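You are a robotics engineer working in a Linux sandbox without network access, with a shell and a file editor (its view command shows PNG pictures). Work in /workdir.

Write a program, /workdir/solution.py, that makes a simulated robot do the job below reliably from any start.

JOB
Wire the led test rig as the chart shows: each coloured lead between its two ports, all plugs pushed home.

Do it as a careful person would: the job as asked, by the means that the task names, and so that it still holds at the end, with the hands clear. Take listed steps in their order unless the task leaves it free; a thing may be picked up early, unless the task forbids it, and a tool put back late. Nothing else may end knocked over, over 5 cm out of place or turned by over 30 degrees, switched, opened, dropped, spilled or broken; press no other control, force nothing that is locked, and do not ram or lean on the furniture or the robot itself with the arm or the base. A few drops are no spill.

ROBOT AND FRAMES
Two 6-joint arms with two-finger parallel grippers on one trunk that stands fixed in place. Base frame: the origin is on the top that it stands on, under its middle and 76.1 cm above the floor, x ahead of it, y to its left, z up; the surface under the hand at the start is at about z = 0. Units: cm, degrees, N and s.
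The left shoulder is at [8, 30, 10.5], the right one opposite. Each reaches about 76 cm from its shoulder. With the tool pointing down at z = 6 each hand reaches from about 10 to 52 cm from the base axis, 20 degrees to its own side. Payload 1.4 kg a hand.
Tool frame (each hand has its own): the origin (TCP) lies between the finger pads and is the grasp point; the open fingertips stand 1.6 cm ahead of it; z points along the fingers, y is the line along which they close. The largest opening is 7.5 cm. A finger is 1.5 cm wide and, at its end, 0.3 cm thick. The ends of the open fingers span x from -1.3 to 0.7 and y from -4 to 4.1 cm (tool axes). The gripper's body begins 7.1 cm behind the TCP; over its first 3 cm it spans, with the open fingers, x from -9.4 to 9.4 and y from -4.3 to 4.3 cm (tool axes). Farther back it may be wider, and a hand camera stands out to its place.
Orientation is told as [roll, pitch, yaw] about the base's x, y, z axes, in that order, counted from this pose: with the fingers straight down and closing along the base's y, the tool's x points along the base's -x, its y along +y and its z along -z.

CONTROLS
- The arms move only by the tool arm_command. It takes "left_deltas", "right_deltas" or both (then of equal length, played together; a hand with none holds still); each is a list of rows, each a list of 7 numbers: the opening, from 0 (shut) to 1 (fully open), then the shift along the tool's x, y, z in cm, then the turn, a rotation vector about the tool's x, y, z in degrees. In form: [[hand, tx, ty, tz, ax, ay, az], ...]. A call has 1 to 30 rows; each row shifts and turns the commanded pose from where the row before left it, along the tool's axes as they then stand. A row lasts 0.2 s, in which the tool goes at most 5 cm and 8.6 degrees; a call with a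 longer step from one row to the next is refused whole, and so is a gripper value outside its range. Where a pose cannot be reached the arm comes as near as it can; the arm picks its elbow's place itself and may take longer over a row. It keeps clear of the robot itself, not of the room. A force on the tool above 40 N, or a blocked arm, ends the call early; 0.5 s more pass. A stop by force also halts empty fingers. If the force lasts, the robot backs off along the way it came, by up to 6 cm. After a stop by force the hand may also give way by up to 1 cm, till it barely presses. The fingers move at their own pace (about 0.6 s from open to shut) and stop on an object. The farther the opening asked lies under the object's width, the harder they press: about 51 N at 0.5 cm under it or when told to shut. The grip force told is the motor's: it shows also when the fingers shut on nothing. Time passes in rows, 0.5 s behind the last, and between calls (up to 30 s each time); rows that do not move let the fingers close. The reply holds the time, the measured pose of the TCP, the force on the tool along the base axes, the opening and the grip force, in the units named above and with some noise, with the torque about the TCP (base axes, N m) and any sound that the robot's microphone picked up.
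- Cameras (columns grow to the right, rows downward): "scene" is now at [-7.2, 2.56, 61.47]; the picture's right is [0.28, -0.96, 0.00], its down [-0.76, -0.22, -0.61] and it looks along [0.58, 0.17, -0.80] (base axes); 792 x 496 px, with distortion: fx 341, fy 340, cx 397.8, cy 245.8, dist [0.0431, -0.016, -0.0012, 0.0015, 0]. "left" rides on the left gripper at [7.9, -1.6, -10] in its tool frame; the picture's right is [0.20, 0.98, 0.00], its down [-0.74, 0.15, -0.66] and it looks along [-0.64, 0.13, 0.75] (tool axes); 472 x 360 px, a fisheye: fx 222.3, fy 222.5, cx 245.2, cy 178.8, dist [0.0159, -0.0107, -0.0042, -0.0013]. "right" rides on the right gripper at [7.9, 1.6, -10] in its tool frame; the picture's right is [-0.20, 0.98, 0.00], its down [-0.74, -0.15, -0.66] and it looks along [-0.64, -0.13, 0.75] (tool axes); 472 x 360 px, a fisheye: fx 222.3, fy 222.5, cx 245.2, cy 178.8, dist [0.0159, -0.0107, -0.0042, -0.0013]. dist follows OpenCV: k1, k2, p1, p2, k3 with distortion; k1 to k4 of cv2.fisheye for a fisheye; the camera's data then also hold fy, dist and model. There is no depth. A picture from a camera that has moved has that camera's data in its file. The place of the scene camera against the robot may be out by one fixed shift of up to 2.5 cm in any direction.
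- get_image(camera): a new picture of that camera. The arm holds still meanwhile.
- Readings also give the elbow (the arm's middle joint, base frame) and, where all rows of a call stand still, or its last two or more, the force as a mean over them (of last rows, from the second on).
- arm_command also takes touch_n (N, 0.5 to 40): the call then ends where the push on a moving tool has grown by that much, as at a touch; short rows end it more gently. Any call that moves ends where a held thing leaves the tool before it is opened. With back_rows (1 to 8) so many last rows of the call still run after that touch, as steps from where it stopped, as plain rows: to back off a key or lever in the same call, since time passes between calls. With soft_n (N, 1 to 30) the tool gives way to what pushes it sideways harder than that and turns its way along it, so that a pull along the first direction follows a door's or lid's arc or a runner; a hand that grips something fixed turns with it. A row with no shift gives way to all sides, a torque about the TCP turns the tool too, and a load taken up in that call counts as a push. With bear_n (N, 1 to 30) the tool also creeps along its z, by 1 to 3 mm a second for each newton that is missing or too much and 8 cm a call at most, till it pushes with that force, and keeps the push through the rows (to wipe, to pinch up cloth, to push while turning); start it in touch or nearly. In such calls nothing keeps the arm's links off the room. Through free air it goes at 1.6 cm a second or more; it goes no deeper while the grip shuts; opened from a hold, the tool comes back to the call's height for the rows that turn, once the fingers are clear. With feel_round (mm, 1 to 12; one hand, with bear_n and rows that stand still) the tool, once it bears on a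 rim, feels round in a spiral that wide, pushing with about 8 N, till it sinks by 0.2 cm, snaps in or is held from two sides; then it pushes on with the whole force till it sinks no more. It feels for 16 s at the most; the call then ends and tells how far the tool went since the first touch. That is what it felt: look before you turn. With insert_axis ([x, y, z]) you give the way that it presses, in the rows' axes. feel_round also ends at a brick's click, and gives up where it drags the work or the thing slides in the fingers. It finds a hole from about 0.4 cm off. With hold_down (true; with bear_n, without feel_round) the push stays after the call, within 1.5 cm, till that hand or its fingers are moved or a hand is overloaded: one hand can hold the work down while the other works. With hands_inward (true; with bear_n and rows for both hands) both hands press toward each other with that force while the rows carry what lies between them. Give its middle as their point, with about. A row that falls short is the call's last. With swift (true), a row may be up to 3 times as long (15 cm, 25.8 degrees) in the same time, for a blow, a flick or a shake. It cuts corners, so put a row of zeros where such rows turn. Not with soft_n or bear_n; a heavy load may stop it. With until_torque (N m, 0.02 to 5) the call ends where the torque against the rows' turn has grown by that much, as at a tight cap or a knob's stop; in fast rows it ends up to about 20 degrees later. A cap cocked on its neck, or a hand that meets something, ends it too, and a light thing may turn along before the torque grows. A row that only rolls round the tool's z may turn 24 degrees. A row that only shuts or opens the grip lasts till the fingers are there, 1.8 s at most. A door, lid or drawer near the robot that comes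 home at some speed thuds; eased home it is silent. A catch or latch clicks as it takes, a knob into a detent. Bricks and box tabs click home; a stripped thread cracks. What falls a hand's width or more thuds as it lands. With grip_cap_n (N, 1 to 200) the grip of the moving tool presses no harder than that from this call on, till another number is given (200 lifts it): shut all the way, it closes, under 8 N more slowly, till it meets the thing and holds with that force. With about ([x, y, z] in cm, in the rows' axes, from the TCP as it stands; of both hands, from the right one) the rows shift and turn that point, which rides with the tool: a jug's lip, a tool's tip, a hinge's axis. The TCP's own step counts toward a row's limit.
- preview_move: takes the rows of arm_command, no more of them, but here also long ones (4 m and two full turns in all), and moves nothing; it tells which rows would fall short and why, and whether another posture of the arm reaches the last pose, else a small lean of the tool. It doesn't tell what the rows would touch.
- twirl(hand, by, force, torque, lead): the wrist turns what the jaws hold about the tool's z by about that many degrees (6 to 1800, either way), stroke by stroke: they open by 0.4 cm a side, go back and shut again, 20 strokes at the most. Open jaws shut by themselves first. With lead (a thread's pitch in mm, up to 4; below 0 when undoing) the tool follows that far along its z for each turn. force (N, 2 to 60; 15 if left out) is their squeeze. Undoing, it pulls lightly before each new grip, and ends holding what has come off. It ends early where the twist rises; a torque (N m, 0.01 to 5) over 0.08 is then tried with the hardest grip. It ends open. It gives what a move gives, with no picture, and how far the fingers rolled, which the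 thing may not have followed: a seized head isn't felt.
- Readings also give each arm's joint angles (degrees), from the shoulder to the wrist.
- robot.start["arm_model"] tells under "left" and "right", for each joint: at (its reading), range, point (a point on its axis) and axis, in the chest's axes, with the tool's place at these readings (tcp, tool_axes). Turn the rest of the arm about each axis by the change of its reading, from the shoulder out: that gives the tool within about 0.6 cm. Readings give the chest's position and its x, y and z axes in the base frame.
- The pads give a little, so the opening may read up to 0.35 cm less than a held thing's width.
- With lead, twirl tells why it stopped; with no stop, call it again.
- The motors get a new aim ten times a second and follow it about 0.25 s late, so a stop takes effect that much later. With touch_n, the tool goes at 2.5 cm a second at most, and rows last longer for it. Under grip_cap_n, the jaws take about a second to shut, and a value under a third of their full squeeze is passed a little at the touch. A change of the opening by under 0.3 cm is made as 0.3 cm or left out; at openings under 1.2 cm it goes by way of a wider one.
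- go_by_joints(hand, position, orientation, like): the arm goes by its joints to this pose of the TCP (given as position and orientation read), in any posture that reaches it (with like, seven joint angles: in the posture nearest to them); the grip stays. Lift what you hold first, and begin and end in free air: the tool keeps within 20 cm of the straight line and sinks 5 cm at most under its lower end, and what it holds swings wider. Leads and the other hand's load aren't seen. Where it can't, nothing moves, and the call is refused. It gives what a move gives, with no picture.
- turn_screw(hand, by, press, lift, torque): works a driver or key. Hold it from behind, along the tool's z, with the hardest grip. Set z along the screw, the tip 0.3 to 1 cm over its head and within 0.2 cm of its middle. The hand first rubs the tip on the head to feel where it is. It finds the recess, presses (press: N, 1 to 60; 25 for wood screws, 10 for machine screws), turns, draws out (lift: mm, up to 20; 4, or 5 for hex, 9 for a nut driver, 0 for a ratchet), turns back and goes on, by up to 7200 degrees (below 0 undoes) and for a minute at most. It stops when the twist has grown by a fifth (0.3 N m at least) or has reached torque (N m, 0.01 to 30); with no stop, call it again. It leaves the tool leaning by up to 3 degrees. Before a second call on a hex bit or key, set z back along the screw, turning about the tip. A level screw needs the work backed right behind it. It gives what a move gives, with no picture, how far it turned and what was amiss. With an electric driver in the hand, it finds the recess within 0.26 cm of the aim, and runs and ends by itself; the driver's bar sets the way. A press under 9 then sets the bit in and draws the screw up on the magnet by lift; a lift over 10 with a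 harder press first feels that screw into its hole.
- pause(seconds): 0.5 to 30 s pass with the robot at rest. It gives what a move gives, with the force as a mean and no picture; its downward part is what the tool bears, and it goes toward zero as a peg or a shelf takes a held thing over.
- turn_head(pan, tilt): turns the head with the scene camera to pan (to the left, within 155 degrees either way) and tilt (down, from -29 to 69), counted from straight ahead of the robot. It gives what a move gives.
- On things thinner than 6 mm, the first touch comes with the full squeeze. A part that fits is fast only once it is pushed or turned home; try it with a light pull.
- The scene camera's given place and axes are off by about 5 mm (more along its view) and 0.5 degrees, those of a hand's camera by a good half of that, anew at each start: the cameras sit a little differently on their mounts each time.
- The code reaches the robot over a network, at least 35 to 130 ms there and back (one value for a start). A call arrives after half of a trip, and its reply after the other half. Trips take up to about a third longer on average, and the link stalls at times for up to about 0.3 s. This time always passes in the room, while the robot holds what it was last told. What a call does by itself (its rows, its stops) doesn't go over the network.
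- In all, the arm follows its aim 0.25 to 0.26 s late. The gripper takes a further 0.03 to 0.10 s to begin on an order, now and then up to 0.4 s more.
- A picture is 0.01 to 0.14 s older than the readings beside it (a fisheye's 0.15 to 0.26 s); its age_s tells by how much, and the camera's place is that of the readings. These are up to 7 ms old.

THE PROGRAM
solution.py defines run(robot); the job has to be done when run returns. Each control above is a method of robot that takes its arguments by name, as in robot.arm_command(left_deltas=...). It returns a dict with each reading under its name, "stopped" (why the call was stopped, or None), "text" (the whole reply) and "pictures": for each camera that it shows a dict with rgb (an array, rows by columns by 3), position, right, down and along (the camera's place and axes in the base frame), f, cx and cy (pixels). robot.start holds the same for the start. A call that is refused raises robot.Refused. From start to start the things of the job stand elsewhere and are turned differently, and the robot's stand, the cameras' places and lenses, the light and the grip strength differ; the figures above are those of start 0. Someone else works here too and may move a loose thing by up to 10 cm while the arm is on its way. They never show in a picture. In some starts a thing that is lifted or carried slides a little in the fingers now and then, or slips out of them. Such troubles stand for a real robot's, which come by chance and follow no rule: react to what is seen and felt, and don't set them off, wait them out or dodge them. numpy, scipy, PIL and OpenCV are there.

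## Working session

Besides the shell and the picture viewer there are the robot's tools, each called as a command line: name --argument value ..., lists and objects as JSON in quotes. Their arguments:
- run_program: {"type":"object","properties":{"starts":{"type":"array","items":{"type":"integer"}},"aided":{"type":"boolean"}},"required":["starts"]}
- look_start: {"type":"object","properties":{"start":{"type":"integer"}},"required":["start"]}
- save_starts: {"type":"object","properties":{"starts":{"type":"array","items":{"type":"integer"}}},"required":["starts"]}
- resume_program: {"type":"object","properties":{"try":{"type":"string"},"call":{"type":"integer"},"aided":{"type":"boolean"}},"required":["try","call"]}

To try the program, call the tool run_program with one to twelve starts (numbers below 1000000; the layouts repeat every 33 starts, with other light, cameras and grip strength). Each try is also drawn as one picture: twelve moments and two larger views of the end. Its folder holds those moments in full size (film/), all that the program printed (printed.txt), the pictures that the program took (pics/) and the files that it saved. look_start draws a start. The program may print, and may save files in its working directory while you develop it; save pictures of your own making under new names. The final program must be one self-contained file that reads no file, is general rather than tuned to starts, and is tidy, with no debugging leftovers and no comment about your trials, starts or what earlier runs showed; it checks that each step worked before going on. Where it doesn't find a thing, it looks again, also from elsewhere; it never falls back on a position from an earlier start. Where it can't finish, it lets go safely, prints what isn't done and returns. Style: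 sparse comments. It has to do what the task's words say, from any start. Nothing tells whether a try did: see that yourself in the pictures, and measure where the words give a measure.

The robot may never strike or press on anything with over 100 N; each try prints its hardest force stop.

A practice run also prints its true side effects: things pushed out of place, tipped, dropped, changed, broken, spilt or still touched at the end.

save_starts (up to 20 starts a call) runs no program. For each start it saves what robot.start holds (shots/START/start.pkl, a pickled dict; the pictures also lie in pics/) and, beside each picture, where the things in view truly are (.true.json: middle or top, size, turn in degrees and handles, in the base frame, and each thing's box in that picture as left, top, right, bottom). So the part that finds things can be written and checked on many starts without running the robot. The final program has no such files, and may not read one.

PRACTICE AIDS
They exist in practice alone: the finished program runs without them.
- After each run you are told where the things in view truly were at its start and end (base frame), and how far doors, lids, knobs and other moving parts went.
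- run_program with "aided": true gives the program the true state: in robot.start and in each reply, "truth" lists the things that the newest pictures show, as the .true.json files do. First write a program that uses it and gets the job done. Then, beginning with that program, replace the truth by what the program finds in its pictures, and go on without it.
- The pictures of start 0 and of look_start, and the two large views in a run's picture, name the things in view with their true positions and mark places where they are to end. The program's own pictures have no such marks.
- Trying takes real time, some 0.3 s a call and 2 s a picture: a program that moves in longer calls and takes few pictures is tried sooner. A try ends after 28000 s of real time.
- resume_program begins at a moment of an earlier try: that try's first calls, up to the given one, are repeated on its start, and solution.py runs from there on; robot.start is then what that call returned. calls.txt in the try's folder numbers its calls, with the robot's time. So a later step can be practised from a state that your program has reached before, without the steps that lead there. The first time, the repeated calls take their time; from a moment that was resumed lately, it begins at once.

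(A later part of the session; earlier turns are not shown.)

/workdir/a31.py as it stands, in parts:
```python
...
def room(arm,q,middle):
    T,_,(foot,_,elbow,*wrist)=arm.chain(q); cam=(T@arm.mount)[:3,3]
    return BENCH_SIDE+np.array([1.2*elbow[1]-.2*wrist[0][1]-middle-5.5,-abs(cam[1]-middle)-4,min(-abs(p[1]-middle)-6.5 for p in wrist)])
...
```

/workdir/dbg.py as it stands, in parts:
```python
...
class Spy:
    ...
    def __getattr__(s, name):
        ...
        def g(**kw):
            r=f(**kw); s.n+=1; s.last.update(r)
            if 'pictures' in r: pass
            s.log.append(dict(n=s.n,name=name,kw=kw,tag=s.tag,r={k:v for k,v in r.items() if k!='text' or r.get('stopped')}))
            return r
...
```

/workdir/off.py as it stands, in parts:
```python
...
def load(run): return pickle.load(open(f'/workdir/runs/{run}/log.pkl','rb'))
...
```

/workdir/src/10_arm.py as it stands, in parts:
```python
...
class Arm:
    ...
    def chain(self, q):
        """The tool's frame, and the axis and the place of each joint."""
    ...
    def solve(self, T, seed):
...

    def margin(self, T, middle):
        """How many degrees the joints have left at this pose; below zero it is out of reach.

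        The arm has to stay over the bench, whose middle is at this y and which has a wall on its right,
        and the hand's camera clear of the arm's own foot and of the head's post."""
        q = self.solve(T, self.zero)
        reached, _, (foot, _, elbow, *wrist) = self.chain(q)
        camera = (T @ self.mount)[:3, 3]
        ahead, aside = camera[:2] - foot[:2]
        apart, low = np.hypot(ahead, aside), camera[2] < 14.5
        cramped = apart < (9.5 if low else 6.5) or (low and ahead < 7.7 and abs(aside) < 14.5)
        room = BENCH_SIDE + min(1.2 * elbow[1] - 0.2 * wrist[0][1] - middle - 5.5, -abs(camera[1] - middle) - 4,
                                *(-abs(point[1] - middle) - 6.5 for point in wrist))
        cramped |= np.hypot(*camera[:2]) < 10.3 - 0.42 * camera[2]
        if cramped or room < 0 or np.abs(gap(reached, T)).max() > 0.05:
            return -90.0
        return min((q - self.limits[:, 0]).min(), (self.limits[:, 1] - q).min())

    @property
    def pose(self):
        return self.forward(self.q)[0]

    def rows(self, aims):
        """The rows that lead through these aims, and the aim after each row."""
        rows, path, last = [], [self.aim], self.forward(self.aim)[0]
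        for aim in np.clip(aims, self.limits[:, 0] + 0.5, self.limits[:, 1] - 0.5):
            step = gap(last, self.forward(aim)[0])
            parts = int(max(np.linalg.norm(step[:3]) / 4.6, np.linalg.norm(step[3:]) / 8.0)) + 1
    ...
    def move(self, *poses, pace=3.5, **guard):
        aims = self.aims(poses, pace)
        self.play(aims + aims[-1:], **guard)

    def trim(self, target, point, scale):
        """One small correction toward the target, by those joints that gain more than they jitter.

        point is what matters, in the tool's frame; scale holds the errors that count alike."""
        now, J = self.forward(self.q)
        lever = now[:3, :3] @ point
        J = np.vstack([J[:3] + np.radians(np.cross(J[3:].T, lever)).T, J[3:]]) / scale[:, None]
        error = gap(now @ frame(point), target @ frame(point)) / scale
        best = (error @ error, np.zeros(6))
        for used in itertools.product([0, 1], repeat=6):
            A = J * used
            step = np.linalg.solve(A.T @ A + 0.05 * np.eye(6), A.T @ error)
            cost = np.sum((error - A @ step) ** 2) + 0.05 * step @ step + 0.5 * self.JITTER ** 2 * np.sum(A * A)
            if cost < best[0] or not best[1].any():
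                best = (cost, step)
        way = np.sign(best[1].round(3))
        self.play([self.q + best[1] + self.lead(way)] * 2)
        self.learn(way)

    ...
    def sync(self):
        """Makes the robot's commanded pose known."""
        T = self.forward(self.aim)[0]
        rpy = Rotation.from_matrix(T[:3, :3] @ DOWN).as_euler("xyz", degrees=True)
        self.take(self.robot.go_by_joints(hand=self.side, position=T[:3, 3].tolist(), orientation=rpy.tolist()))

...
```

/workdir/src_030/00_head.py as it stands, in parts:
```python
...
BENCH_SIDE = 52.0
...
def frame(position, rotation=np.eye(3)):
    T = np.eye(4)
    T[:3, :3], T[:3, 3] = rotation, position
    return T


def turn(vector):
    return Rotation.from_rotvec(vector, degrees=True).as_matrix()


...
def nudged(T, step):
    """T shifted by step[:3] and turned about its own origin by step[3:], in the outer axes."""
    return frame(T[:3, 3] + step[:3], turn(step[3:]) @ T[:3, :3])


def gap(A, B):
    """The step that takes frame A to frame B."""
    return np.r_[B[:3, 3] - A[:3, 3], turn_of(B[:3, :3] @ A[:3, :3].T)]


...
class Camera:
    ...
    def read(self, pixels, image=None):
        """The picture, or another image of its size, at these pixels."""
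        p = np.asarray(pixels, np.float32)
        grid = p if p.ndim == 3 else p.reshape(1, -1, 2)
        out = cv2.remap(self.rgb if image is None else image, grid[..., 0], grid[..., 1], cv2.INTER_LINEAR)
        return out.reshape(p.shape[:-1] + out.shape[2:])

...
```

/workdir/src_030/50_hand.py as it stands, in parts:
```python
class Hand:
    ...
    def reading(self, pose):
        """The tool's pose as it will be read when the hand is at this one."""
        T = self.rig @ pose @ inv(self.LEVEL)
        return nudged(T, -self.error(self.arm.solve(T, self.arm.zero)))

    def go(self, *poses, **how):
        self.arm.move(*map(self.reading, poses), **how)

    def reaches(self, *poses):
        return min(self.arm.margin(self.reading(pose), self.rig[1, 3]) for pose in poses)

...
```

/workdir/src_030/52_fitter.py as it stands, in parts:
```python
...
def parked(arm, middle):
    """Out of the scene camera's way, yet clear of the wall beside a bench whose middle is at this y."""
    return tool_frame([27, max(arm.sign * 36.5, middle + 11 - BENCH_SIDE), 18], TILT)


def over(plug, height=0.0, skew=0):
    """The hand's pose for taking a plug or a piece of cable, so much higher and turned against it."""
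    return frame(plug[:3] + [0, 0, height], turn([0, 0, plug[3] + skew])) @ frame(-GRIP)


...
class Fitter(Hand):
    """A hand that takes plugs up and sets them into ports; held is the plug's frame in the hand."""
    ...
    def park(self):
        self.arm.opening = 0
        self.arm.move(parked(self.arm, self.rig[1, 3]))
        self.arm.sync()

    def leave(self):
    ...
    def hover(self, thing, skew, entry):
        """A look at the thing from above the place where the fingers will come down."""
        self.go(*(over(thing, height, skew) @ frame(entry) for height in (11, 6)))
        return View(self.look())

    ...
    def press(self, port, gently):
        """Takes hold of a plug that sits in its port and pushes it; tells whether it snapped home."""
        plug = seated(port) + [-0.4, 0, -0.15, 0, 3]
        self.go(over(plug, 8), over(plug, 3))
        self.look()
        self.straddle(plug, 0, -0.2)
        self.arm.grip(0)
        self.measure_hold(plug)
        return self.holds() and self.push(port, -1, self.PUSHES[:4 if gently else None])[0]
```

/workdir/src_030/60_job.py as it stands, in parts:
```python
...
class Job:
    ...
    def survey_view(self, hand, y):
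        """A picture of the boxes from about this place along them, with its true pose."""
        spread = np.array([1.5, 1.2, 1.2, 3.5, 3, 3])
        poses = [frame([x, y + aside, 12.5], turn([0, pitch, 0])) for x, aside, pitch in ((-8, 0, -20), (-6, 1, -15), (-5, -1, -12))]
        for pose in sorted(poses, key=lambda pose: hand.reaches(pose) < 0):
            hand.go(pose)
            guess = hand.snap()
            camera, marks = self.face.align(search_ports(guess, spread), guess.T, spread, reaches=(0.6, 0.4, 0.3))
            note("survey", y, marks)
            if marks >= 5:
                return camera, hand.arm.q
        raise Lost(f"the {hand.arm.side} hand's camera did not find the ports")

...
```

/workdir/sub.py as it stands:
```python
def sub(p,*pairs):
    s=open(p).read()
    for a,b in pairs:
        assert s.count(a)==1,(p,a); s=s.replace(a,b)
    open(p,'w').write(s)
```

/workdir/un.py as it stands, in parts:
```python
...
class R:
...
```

```bash
cd /workdir; python3 - <<'E'
from sub import sub
s=open('src/10_arm.py').read()
a=s.index('    def margin(self, T, middle):'); b=s.index('    @property\n    def pose')
s=s[:a]+'''    def room(self, q, middle):
        """How far the arm stays inside the bench, whose middle is at this y and which has a wall on its right."""
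        T, _, (_, _, elbow, *wrist) = self.chain(q)
        return BENCH_SIDE + min(1.2 * elbow[1] - 0.2 * wrist[0][1] - middle - 5.5, -abs((T @ self.mount)[1, 3] - middle) - 4,
                                *(-abs(point[1] - middle) - 6.5 for point in wrist))

    def margin(self, T, middle):
        """How many degrees the joints have left at this pose; below zero it is out of reach.

        The hand's camera has to stay clear of the arm's own foot and of the head's post."""
        q = self.solve(T, self.zero)
        reached, _, (foot, *_) = self.chain(q)
        camera = (T @ self.mount)[:3, 3]
        ahead, aside = camera[:2] - foot[:2]
        apart, low = np.hypot(ahead, aside), camera[2] < 14.5
        cramped = apart < (9.5 if low else 6.5) or (low and ahead < 7.7 and abs(aside) < 14.5)
        cramped |= np.hypot(*camera[:2]) < 10.3 - 0.42 * camera[2]
        if cramped or self.room(q, middle) < 0 or np.abs(gap(reached, T)).max() > 0.05:
            return -90.0
        return min((q - self.limits[:, 0]).min(), (self.limits[:, 1] - q).min())

'''+s[b:]
open('src/10_arm.py','w').write(s)
sub('src/10_arm.py',
('''    def trim(self, target''','''    def travel(self, T, middle):
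        """Goes through free air, by a way farther ahead where the elbow would swing out to the wall."""
        way = [nudged(self.pose, gap(self.pose, T) * share) for share in (0.15, 0.4, 0.6, 0.85)]
        tight = min(self.room(self.solve(pose, self.zero), middle) for pose in way) < 0
        self.move(*[frame([max(34 - pose[0, 3], 0), 0, 0]) @ pose for pose in way if tight], T)

    def trim(self, target'''))
sub('src/50_hand.py',
('''    def reaches(self''','''    def travel(self, pose):
        self.arm.travel(self.reading(pose), self.rig[1, 3])

    def reaches(self'''))
sub('src/52_fitter.py',
('''        self.arm.opening = 0
        self.arm.move(parked(self.arm, self.rig[1, 3]))
        self.arm.sync()
''','''        arm, middle = self.arm, self.rig[1, 3]
        arm.opening = 0
        arm.travel(parked(arm, middle), middle)
        if arm.stopped:
            arm.move(nudged(arm.pose, np.array([max(34 - arm.pose[0, 3], 0), 0, 5, 0, 0, 0])))
            arm.travel(parked(arm, middle), middle)
        arm.sync()
'''),
('''        self.go(*(over(thing, height, skew) @ frame(entry) for height in (11, 6)))
''','''        self.travel(over(thing, 11, skew) @ frame(entry))
        self.go(over(thing, 6, skew) @ frame(entry))
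'''),
('''        self.go(over(plug, 8), over(plug, 3))
''','''        self.travel(over(plug, 8))
        self.go(over(plug, 3))
'''))
sub('src/60_job.py',
('''        poses = [frame([x, y + aside, 12.5], turn([0, pitch, 0])) for x, aside, pitch in ((-8, 0, -20), (-6, 1, -15), (-5, -1, -12))]
''','''        poses = [frame([x, y + aside, z], turn([0, pitch, 0]))
                 for x, aside, z, pitch in ((-8, 0, 12.5, -20), (-6, 1, 12.5, -15), (-5, -1, 12.5, -12), (-4.5, 0, 13.5, -4))]
'''),
('''            hand.go(pose)
            guess''','''            hand.travel(pose)
            guess'''),
('''            hand.go(pose)
            view''','''            hand.travel(pose)
            view'''))
sub('dbg.py',("if k!='text' or r.get('stopped')}","if k!='text' or r.get('stopped') or 'out of reach' in v}"))
E
cat > t42.py <<'E'
from un import *
S=pickle.load(open('shots/23/start.pkl','rb')); J=Job(R(S))
for x0,m in ((38,9.5),(38,8.5),(40,8.5),(43,9.5),(45,8.5),(47,-7)):
    h=Fitter(J.arms[1],frame([x0,m,0]),J.face,J.filled); print(x0,m,end=': ')
    for y in(-8,-25):
        print([(round(h.arm.room(h.arm.solve(h.reading(P),h.arm.zero),m),1).item(),round(h.reaches(P))) for P in [frame([x, y + aside, z], turn([0, pitch, 0])) for x, aside, z, pitch in ((-8, 0, 12.5, -20), (-6, 1, 12.5, -15), (-5, -1, 12.5, -12), (-4.5, 0, 13.5, -4))]],end=' ')
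    print()
E
python3 t42.py; grep -E '^(50[4-9]|5[1-9].|6..|7[0-9].|8[0-3].) ' runs/030_start5005/notes.txt | grep -E 'touch|push12|push30|shut|carry|press' | cut -c1-150 | head -24; python3 sv.py 030_start5005:504,632,744,804,830,844,947,966 >/dev/null
```

```text
38 9.5: [(7.3, 34), (9.0, 40), (7.9, 44), (9.8, 41)] [(-6.0, -90), (-2.8, -90), (-1.7, -90), (0.5, 51)] 
38 8.5: [(7.4, 34), (9.1, 40), (8.1, 45), (10.0, 42)] [(-5.3, -90), (-2.1, -90), (-0.8, -90), (1.4, 50)] 
40 8.5: [(7.8, 36), (9.6, 42), (8.7, 46), (10.7, 43)] [(-3.4, -90), (-0.5, -90), (0.8, 41), (2.7, 52)] 
43 9.5: [(8.5, 38), (10.3, 44), (9.5, 48), (11.5, 43)] [(-1.6, -90), (0.9, 44), (1.9, 46), (3.5, 57)] 
45 8.5: [(9.3, 40), (11.2, 46), (10.6, 50), (12.5, 45)] [(0.9, 36), (3.1, 45), (4.0, 47), (5.5, 58)] 
47 -7: [(18.0, 40), (20.0, 50), (20.7, 52), (22.1, 58)] [(20.3, 31), (21.4, 39), (19.2, 45), (20.3, 56)] 
516 t774 shut [ 0.83  0.   -1.09 -0.44] 1.15 False [-1.8  0.2 15.3]
518 t786 carry False 1.15 [-0.7 -0.4  1.7]
529 t795 touch red 0 [-0.92 -0.51 -0.72] [-1.51  2.72  0.32] true [42.  40.1  3.3  0.  88. ] F [-3.4 -0.1  0.6] 7
549 t815 touch red 0 [-0.96 -0.39  0.07] [-1.63  2.8   0.13] true [42.  40.2  4.1  0.  88. ] F [-3.7 -0.6 -1. ] 7
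570 t836 touch red 0 [-0.97 -0.36  0.22] [-1.42  2.8   0.2 ] true [42.  40.2  4.3  0.  88. ] F [-1.9 -0.3  0.4] 7
593 t858 touch red 0 [-0.96 -0.28  0.3 ] [-2.17  2.29  0.1 ] true [42.  40.3  4.3  0.  88. ] F [-2.1 -0.9 -0.2] 8
616 t880 touch red 0 [-0.94 -0.33  0.29] [-1.48  2.88  0.25] true [42.  40.3  4.3  0.  88. ] F [-1.4  0.3  0.1] 7
627 t899 carry False 1.15 [-0.3  0.7  3. ]
644 t923 shut [ 0.93 -0.   -0.96 -0.15] 1.2 False [-1.3 -0.9 14. ]
646 t934 carry False 1.2 [-0.8 -0.9  2.2]
655 t942 touch red 0 [1.04 0.7  0.76] [ 1.19 -1.88  0.28] true [41.3 41.3  5.4  1.  89. ] F [-2.4 -1.3 -0.1] 7
661 t949 push12/0 red 0 [1.95 0.14 0.07] [ 0.74 -0.98 -0.72] true [42.  40.9  4.6  0.  87. ] F [-14.1  -1.4  -3.3] 7
674 t962 touch red 0 [1.37 0.29 0.9 ] [ 1.2  -2.63  0.07] true [41.6 40.9  5.5  0.  89. ] F [ 0.  -0.1 -1. ] 6
680 t969 push12/0 red 0 [1.97 0.02 0.17] [ 0.55 -1.11 -0.82] true [42.  40.7  4.7  0.  87. ] F [-10.3  -0.5  -4.9] 6
691 t980 touch red 0 [1.05 0.45 0.44] [ 1.17 -1.99  0.77] true [41.3 41.   5.1  1.  89. ] F [-1.8 -0.3 -1.4] 6
699 t989 push12/0 red 0 [1.93 0.07 0.02] [ 0.34 -1.07 -0.06] true [42.  40.7  4.6  1.  87. ] F [-14.1  -1.7  -2.5] 6
710 t999 touch red 0 [0.83 0.49 0.82] [ 1.34 -1.9   0.36] true [41.1 41.1  5.5  1.  88. ] F [-1.  -0.6 -0.7] 7
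717 t1007 push12/0 red 0 [1.91 0.24 0.05] [ 0.45 -1.07 -0.74] true [42.  40.9  4.6  0.  87. ] F [-9.5  0.1 -2.4] 7
728 t1017 touch red 0 [1.   0.18 0.71] [ 1.12 -1.83  0.68] true [41.3 40.8  5.4  1.  88. ] F [ 0.8  0.3 -0.7] 6
735 t1026 push12/0 red 0 [ 1.97 -0.21  0.05] [ 0.29 -1.11 -0.34] true [42.  40.5  4.6  0.  87. ] F [-8.5  0.4 -4.3] 6
739 t1036 carry False 1.18 [-0.1  1.   1.4]
756 t1060 shut [ 0.98 -0.   -1.01 -0.07] 1.18 False [-3.2 -1.  15.4]
758 t1071 carry False 1.18 [0.1 0.4 2. ]
767 t1078 touch red 0 [0.06 0.37 0.09] [0.26 0.45 0.4 ] true [42.1 41.   4.4 14.  70. ] F [-2.5  0.  -1.2] 5
```

View /workdir/v/b.png

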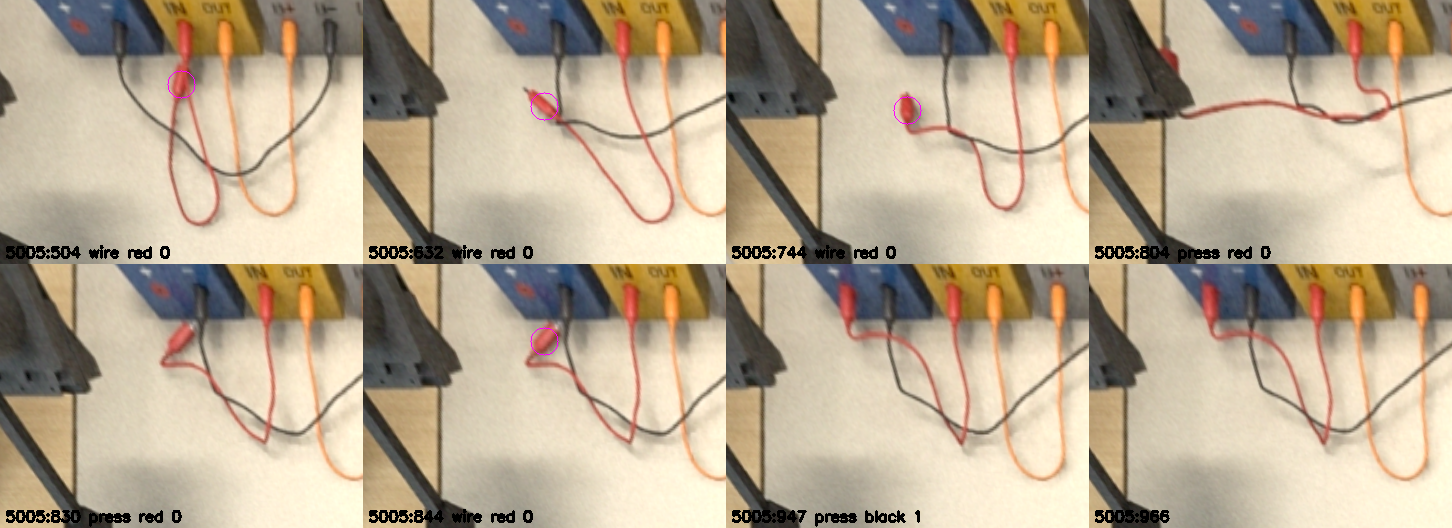

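```bash
cd /workdir && ls && wc -l src/*
```

```text
__pycache__
a10.py
a11.py
a12.py
a13.py
a14.py
a15.py
a16.py
a17.py
a18.py
a19.py
a20.py
a21.py
a22.py
a23.py
a24.py
a25.py
a26.py
a27.py
a28.py
a29.py
a30.py
a31.py
a32.py
a6.py
a7.py
a8.py
a9.py
build.sh
cam.py
dbg.py
e1.py
e10.py
e11.py
e12.py
e13.py
e14.py
e2.py
e3.py
e4.py
e5.py
e6.py
e7.py
e8.py
e9.py
fin.py
final.sh
hv.py
kin.py
lint.py
mock.py
off.py
pics
pk.py
pv.py
r1.py
runs
s.py
shots
solution.py
src
src_013
src_016
src_019
src_021
src_023
src_024
src_026
src_028
src_030
start0
steps.py
steps2.py
sub.py
sv.py
t1.py
t10.py
t11.py
t12.py
t13.py
t14.py
t15.py
t16.py
t17.py
t18.py
t19.py
t2.py
t20.py
t21.py
t22.py
t23.py
t24.py
t25.py
t26.py
t27.py
t28.py
t29.py
t3.py
t30.py
t31.py
t32.py
t33.py
t34.py
t35.py
t36.py
t37.py
t38.py
t39.py
t4.py
t40.py
t41.py
t42.py
t5.py
t6.py
t7.py
t8.py
t9.py
uh.py
un.py
us.py
v
xlib.py
  124 src/00_head.py
  210 src/10_arm.py
   26 src/20_rig.py
  102 src/30_face.py
  179 src/40_plug.py
   37 src/45_fingers.py
   86 src/50_hand.py
  244 src/52_fitter.py
  129 src/55_plan.py
  304 src/60_job.py
 1441 total
```

```bash
cd /workdir && cat src/00_head.py src/10_arm.py
```

```text
"""Wires the LED test rig: every lead between the two ports that the chart gives for its colour.

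Lengths are in cm and angles in degrees. The rig frame has its origin on the table, under the middle
of the row of ports; x points into the boxes, y to the left and z up.
"""
import collections
import copy
import functools
import itertools

import cv2
import numpy as np
from scipy.spatial.distance import cdist
from scipy.spatial.transform import Rotation

CHART = {"black": (1, 5), "red": (0, 2), "orange": (3, 4), "yellow": (6, 9), "blue": (7, 10), "green": (8, 12), "purple": (11, 13)}
PORT_Y = 32.1 - np.cumsum([0, 4.2, 6.8, 4.2, 6.6, 4.2, 4.2, 4.2, 6.4, 4.2, 4.2, 4.2, 6.6, 4.2])
PORT_Z = 4.0
PORTS = np.c_[0 * PORT_Y, PORT_Y, 0 * PORT_Y + PORT_Z]
PORT_COLOUR = {port: colour for colour, ports in CHART.items() for port in ports}
PORT_RED = np.array([1, 0, 1, 0, 1, 0, 1, 0, 1, 1, 0, 0, 1, 0], bool)
RING = 0.8
BOX_SIDES = np.array([(34.7, 25.3), (23.7, 14.3), (12.7, -4.7), (-6.3, -23.7), (-25.3, -34.7)])
BOX_HEIGHT = 10.0
BENCH_SIDE = 52.0
HUES = {"red": (-2, 16), "orange": (26, 15), "yellow": (52, 15), "green": (135, 50), "blue": (215, 25), "purple": (272, 28)}
BODY, FRONT, BACK, TIP = 0.64, 1.5, -1.15, 3.0
CABLE, STEP = 29.5, 0.7
TILT = 40
DOWN = np.diag([-1.0, 1.0, -1.0])


def frame(position, rotation=np.eye(3)):
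    T = np.eye(4)
    T[:3, :3], T[:3, 3] = rotation, position
    return T


def turn(vector):
    return Rotation.from_rotvec(vector, degrees=True).as_matrix()


def turn_of(rotation):
    return Rotation.from_matrix(rotation).as_rotvec(degrees=True)


def tool_frame(position, tilt, heading=0.0):
    """The fingers point down, tilted forward by tilt, with the camera behind them."""
    return frame(position, turn([0, 0, heading]) @ turn([0, -tilt, 0]) @ DOWN)


def inv(T):
    return np.linalg.inv(T)


def apply(T, points):
    return np.asarray(points, float) @ T[:3, :3].T + T[:3, 3]


def nudged(T, step):
    """T shifted by step[:3] and turned about its own origin by step[3:], in the outer axes."""
    return frame(T[:3, 3] + step[:3], turn(step[3:]) @ T[:3, :3])


def gap(A, B):
    """The step that takes frame A to frame B."""
    return np.r_[B[:3, 3] - A[:3, 3], turn_of(B[:3, :3] @ A[:3, :3].T)]


def unit(v):
    return v / np.linalg.norm(v, axis=-1, keepdims=True)


def upright(columns):
    u, _, vt = np.linalg.svd(np.array(columns, float).T)
    return u @ vt


def blur(image, sigma):
    return cv2.GaussianBlur(image, (0, 0), sigma)


class Camera:
    """A picture with its lens and its pose T."""

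    def __init__(self, picture):
        self.rgb = np.asarray(picture["rgb"], np.float32)
        self.T = frame(picture["position"], upright([picture[k] for k in ("right", "down", "along")]))
        self.f = np.array([picture["f"], picture["fy"]])
        self.c = np.array([picture["cx"], picture["cy"]])
        self.k = np.array(picture["dist"], float)
        self.fisheye = picture["model"] == "fisheye"

    def at(self, T):
        other = copy.copy(self)
        other.T = T
        return other

    def pixels(self, points):
        q, k = (np.asarray(points, float) - self.T[:3, 3]) @ self.T[:3, :3], self.k
        if self.fisheye:
            r = np.hypot(q[..., 0], q[..., 1]) + 1e-9
            a = np.minimum(np.arctan2(r, q[..., 2]), 1.4)
            s = a * a
            flat = q[..., :2] * (a * (1 + s * (k[0] + s * (k[1] + s * (k[2] + s * k[3])))) / r)[..., None]
        else:
            x, y = q[..., 0] / q[..., 2], q[..., 1] / q[..., 2]
            s = np.minimum(x * x + y * y, 3.0)
            g = 1 + s * (k[0] + s * (k[1] + s * k[4]))
            flat = np.stack([x * g + 2 * k[2] * x * y + k[3] * (s + 2 * x * x),
                             y * g + k[2] * (s + 2 * y * y) + 2 * k[3] * x * y], -1)
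        return flat * self.f + self.c

    def read(self, pixels, image=None):
        """The picture, or another image of its size, at these pixels."""
        p = np.asarray(pixels, np.float32)
        grid = p if p.ndim == 3 else p.reshape(1, -1, 2)
        out = cv2.remap(self.rgb if image is None else image, grid[..., 0], grid[..., 1], cv2.INTER_LINEAR)
        return out.reshape(p.shape[:-1] + out.shape[2:])

    def sample(self, points, image=None):
        return self.read(self.pixels(points), image)


class Link:
    """Passes calls on to the robot and keeps what its microphone has heard."""

    def __init__(self, robot):
        self.robot, self.start, self.Refused, self.sounds = robot, robot.start, robot.Refused, []

    def __getattr__(self, name):
        def call(**arguments):
            reply = getattr(self.robot, name)(**arguments)
            self.sounds += [sound for sound in ("snap", "pop") if sound in str(reply.get("heard"))]
            return reply
        return call


class Arm:
    """One arm, steered in joint space so that each joint's friction can be made up for."""

    JOINTS = [0, 1, 3, 4, 5, 6]
    FRICTION = np.array([0.35, 0.9, 0.85, 1.0, 0.7, 0.6])
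    STIFFNESS = np.array([80, 80, 80, 10, 10, 10])
    JITTER = 0.15

    def __init__(self, robot, side):
        self.robot, self.side = robot, side
        self.sign = 1 if side == "left" else -1
        model, chest = robot.start["arm_model"][side], np.array(robot.start["chest position"])
        self.zero, self.limits, points, axes = (np.array(model[k])[self.JOINTS] for k in ("at", "range", "point", "axis"))
        self.points, self.axes = points + chest, unit(axes)
        self.home = frame(model["tcp"] + chest, upright(model["tool_axes"]))
        self.lag, self.load = np.array([-self.FRICTION, self.FRICTION]), np.zeros(6)
        self.take(robot.start)
        self.aim = self.q.copy()
        self.mount = inv(self.pose) @ Camera(robot.start["pictures"][side]).T
        self.opening = 0.0 if self.squeeze > 5 else min(self.width, 7.5)
        self.stopped = False

    def take(self, reply):
        rotation = Rotation.from_euler("xyz", reply[self.side + "_orientation"], degrees=True).as_matrix()
        self.q = self.solve(frame(reply[self.side + "_position"], rotation @ DOWN),
                            np.array(reply[self.side + "_joint angles"])[self.JOINTS])
        self.width, self.squeeze = reply[self.side + "_grip_width"], reply[self.side + "_grasp_force"]
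        self.force = np.array(reply[self.side + "_ft_force"])

    def chain(self, q):
        """The tool's frame, and the axis and the place of each joint."""
        R, t, axes, points = np.eye(3), np.zeros(3), [], []
        for axis, point, r in zip(self.axes, self.points, turn(self.axes * (q - self.zero)[:, None])):
            axes.append(R @ axis)
            points.append(R @ point + t)
            t, R = t + R @ (point - r @ point), R @ r
        return frame(t, R) @ self.home, np.array(axes), np.array(points)

    def forward(self, q):
        """The tool's frame and its Jacobian, in cm and degrees per degree."""
        T, axes, points = self.chain(q)
        return T, np.vstack([np.radians(np.cross(axes, T[:3, 3] - points)).T, axes.T])

    def solve(self, T, seed):
        q = np.array(seed, float)
        for _ in range(40):
            now, J = self.forward(q)
            error = gap(now, T)
            if np.abs(error).max() < 1e-3:
                break
            step = np.linalg.solve(J.T @ J + 1e-5 * np.eye(6), J.T @ error)
            q += step * min(1, 20 / np.abs(step).max())
        return q

    def room(self, q, middle):
        """How far the arm stays inside the bench, whose middle is at this y and which has a wall on its right."""
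        T, _, (_, _, elbow, *wrist) = self.chain(q)
        return BENCH_SIDE + min(1.2 * elbow[1] - 0.2 * wrist[0][1] - middle - 5.5, -abs((T @ self.mount)[1, 3] - middle) - 4,
                                *(-abs(point[1] - middle) - 6.5 for point in wrist))

    def margin(self, T, middle):
        """How many degrees the joints have left at this pose; below zero it is out of reach.

        The hand's camera has to stay clear of the arm's own foot and of the head's post."""
        q = self.solve(T, self.zero)
        reached, _, (foot, *_) = self.chain(q)
        camera = (T @ self.mount)[:3, 3]
        ahead, aside = camera[:2] - foot[:2]
        apart, low = np.hypot(ahead, aside), camera[2] < 14.5
        cramped = apart < (9.5 if low else 6.5) or (low and ahead < 7.7 and abs(aside) < 14.5)
        cramped |= np.hypot(*camera[:2]) < 10.3 - 0.42 * camera[2]
        if cramped or self.room(q, middle) < 0 or np.abs(gap(reached, T)).max() > 0.05:
            return -90.0
        return min((q - self.limits[:, 0]).min(), (self.limits[:, 1] - q).min())

    @property
    def pose(self):
        return self.forward(self.q)[0]

    def rows(self, aims):
        """The rows that lead through these aims, and the aim after each row."""
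        rows, path, last = [], [self.aim], self.forward(self.aim)[0]
        for aim in np.clip(aims, self.limits[:, 0] + 0.5, self.limits[:, 1] - 0.5):
            step = gap(last, self.forward(aim)[0])
            parts = int(max(np.linalg.norm(step[:3]) / 4.6, np.linalg.norm(step[3:]) / 8.0)) + 1
            for q in np.linspace(path[-1], aim, parts + 1)[1:]:
                T = self.forward(q)[0]
                step, last = inv(last) @ T, T
                rows.append([float(v) for v in (self.opening / 7.5, *step[:3, 3], *turn_of(step[:3, :3]))])
                path.append(q)
        return rows, path[1:]

    def play(self, aims, **guard):
        rows, path = self.rows(aims)
        for first in range(0, len(rows), 30):
            reply = self.robot.arm_command(**{self.side + "_deltas": rows[first:first + 30]}, **guard)
            self.take(reply)
            self.stopped = bool(reply["stopped"]) or "out of reach" in reply["text"]
            self.aim = self.q.copy() if self.stopped else path[first:first + 30][-1]
            if self.stopped:
                break

    def lead(self, direction):
        """How far the aim has to lie from each joint for it to move in this direction, or to rest."""
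        return self.load + self.lag.mean(0) + np.clip(direction, -1, 1) * (self.lag[1] - self.lag[0]) / 2

    def learn(self, direction):
        for j in np.flatnonzero(np.abs(direction) >= 1):
            way = int(direction[j] > 0)
            bounds = np.sort(np.sign(direction[j]) * (self.FRICTION[j] + np.array([-0.7, 0.9])))
            surprise = np.clip(self.aim[j] - self.load[j] - self.q[j], *bounds) - self.lag[way, j]
            self.lag[way, j] += 0.5 * surprise
            if self.load.any():
                self.lag[1 - way, j] += 0.5 * surprise

    def strain(self, point, force):
        """How far the aim has to lie from each joint for this point of the tool to press with this force."""
        T, J = self.forward(self.q)
        torque = np.degrees(J[:3].T @ force) + J[3:].T @ np.cross(T[:3, :3] @ point, force)
        return np.degrees(torque / 100 / self.STIFFNESS)

    def line(self, poses, pace):
        """Joint angles along straight lines through the poses, pace cm a row."""
        path, last = [self.q], self.pose
        for T in poses:
            step = gap(last, T)
            n = int(max(np.linalg.norm(step[:3]) / pace, np.linalg.norm(step[3:]) / 6.0)) + 1
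            for i in range(1, n + 1):
                path.append(self.solve(nudged(last, step * i / n), path[-1]))
            last = T

    def aims(self, poses, pace):
        path = self.line(poses, pace)
        way, aims = np.zeros(6), []
        for step, q in zip(np.diff(path, axis=0), path[1:]):
            way = np.clip(way + step / 0.15, -1, 1)
            aims.append(q + self.lead(way))
        return aims

    def move(self, *poses, pace=3.5, **guard):
        aims = self.aims(poses, pace)
        self.play(aims + aims[-1:], **guard)

    def travel(self, T, middle):
        """Goes through free air, by a way farther ahead where the elbow would swing out to the wall."""
        way = [nudged(self.pose, gap(self.pose, T) * share) for share in (0.15, 0.4, 0.6, 0.85)]
        tight = min(self.room(self.solve(pose, self.zero), middle) for pose in way) < 0
        self.move(*[frame([max(34 - pose[0, 3], 0), 0, 0]) @ pose for pose in way if tight], T)

    def trim(self, target, point, scale):
        """One small correction toward the target, by those joints that gain more than they jitter.

        point is what matters, in the tool's frame; scale holds the errors that count alike."""
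        now, J = self.forward(self.q)
        lever = now[:3, :3] @ point
        J = np.vstack([J[:3] + np.radians(np.cross(J[3:].T, lever)).T, J[3:]]) / scale[:, None]
        error = gap(now @ frame(point), target @ frame(point)) / scale
        best = (error @ error, np.zeros(6))
        for used in itertools.product([0, 1], repeat=6):
            A = J * used
            step = np.linalg.solve(A.T @ A + 0.05 * np.eye(6), A.T @ error)
            cost = np.sum((error - A @ step) ** 2) + 0.05 * step @ step + 0.5 * self.JITTER ** 2 * np.sum(A * A)
            if cost < best[0] or not best[1].any():
                best = (cost, step)
        way = np.sign(best[1].round(3))
        self.play([self.q + best[1] + self.lead(way)] * 2)
        self.learn(way)

    def miss(self, target, point, scale):
        return np.abs(gap(self.pose @ frame(point), target @ frame(point)) / scale).max()

    def settle(self, target, point, scale, tries=4):
        for _ in range(tries):
            if self.miss(target, point, scale) < 1:
                break
            self.trim(target, point, scale)

    def sync(self):
        """Makes the robot's commanded pose known."""
        T = self.forward(self.aim)[0]
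        rpy = Rotation.from_matrix(T[:3, :3] @ DOWN).as_euler("xyz", degrees=True)
        self.take(self.robot.go_by_joints(hand=self.side, position=T[:3, 3].tolist(), orientation=rpy.tolist()))

    def grip(self, opening, squeeze=200):
        self.opening = opening
        self.play([self.aim] * 2, grip_cap_n=squeeze)

    def glide(self, aim, rows):
        self.play(np.linspace(self.aim, aim, rows + 1)[1:])

    def ease(self):
        self.load = np.zeros(6)
        self.glide(self.q, 3)
```

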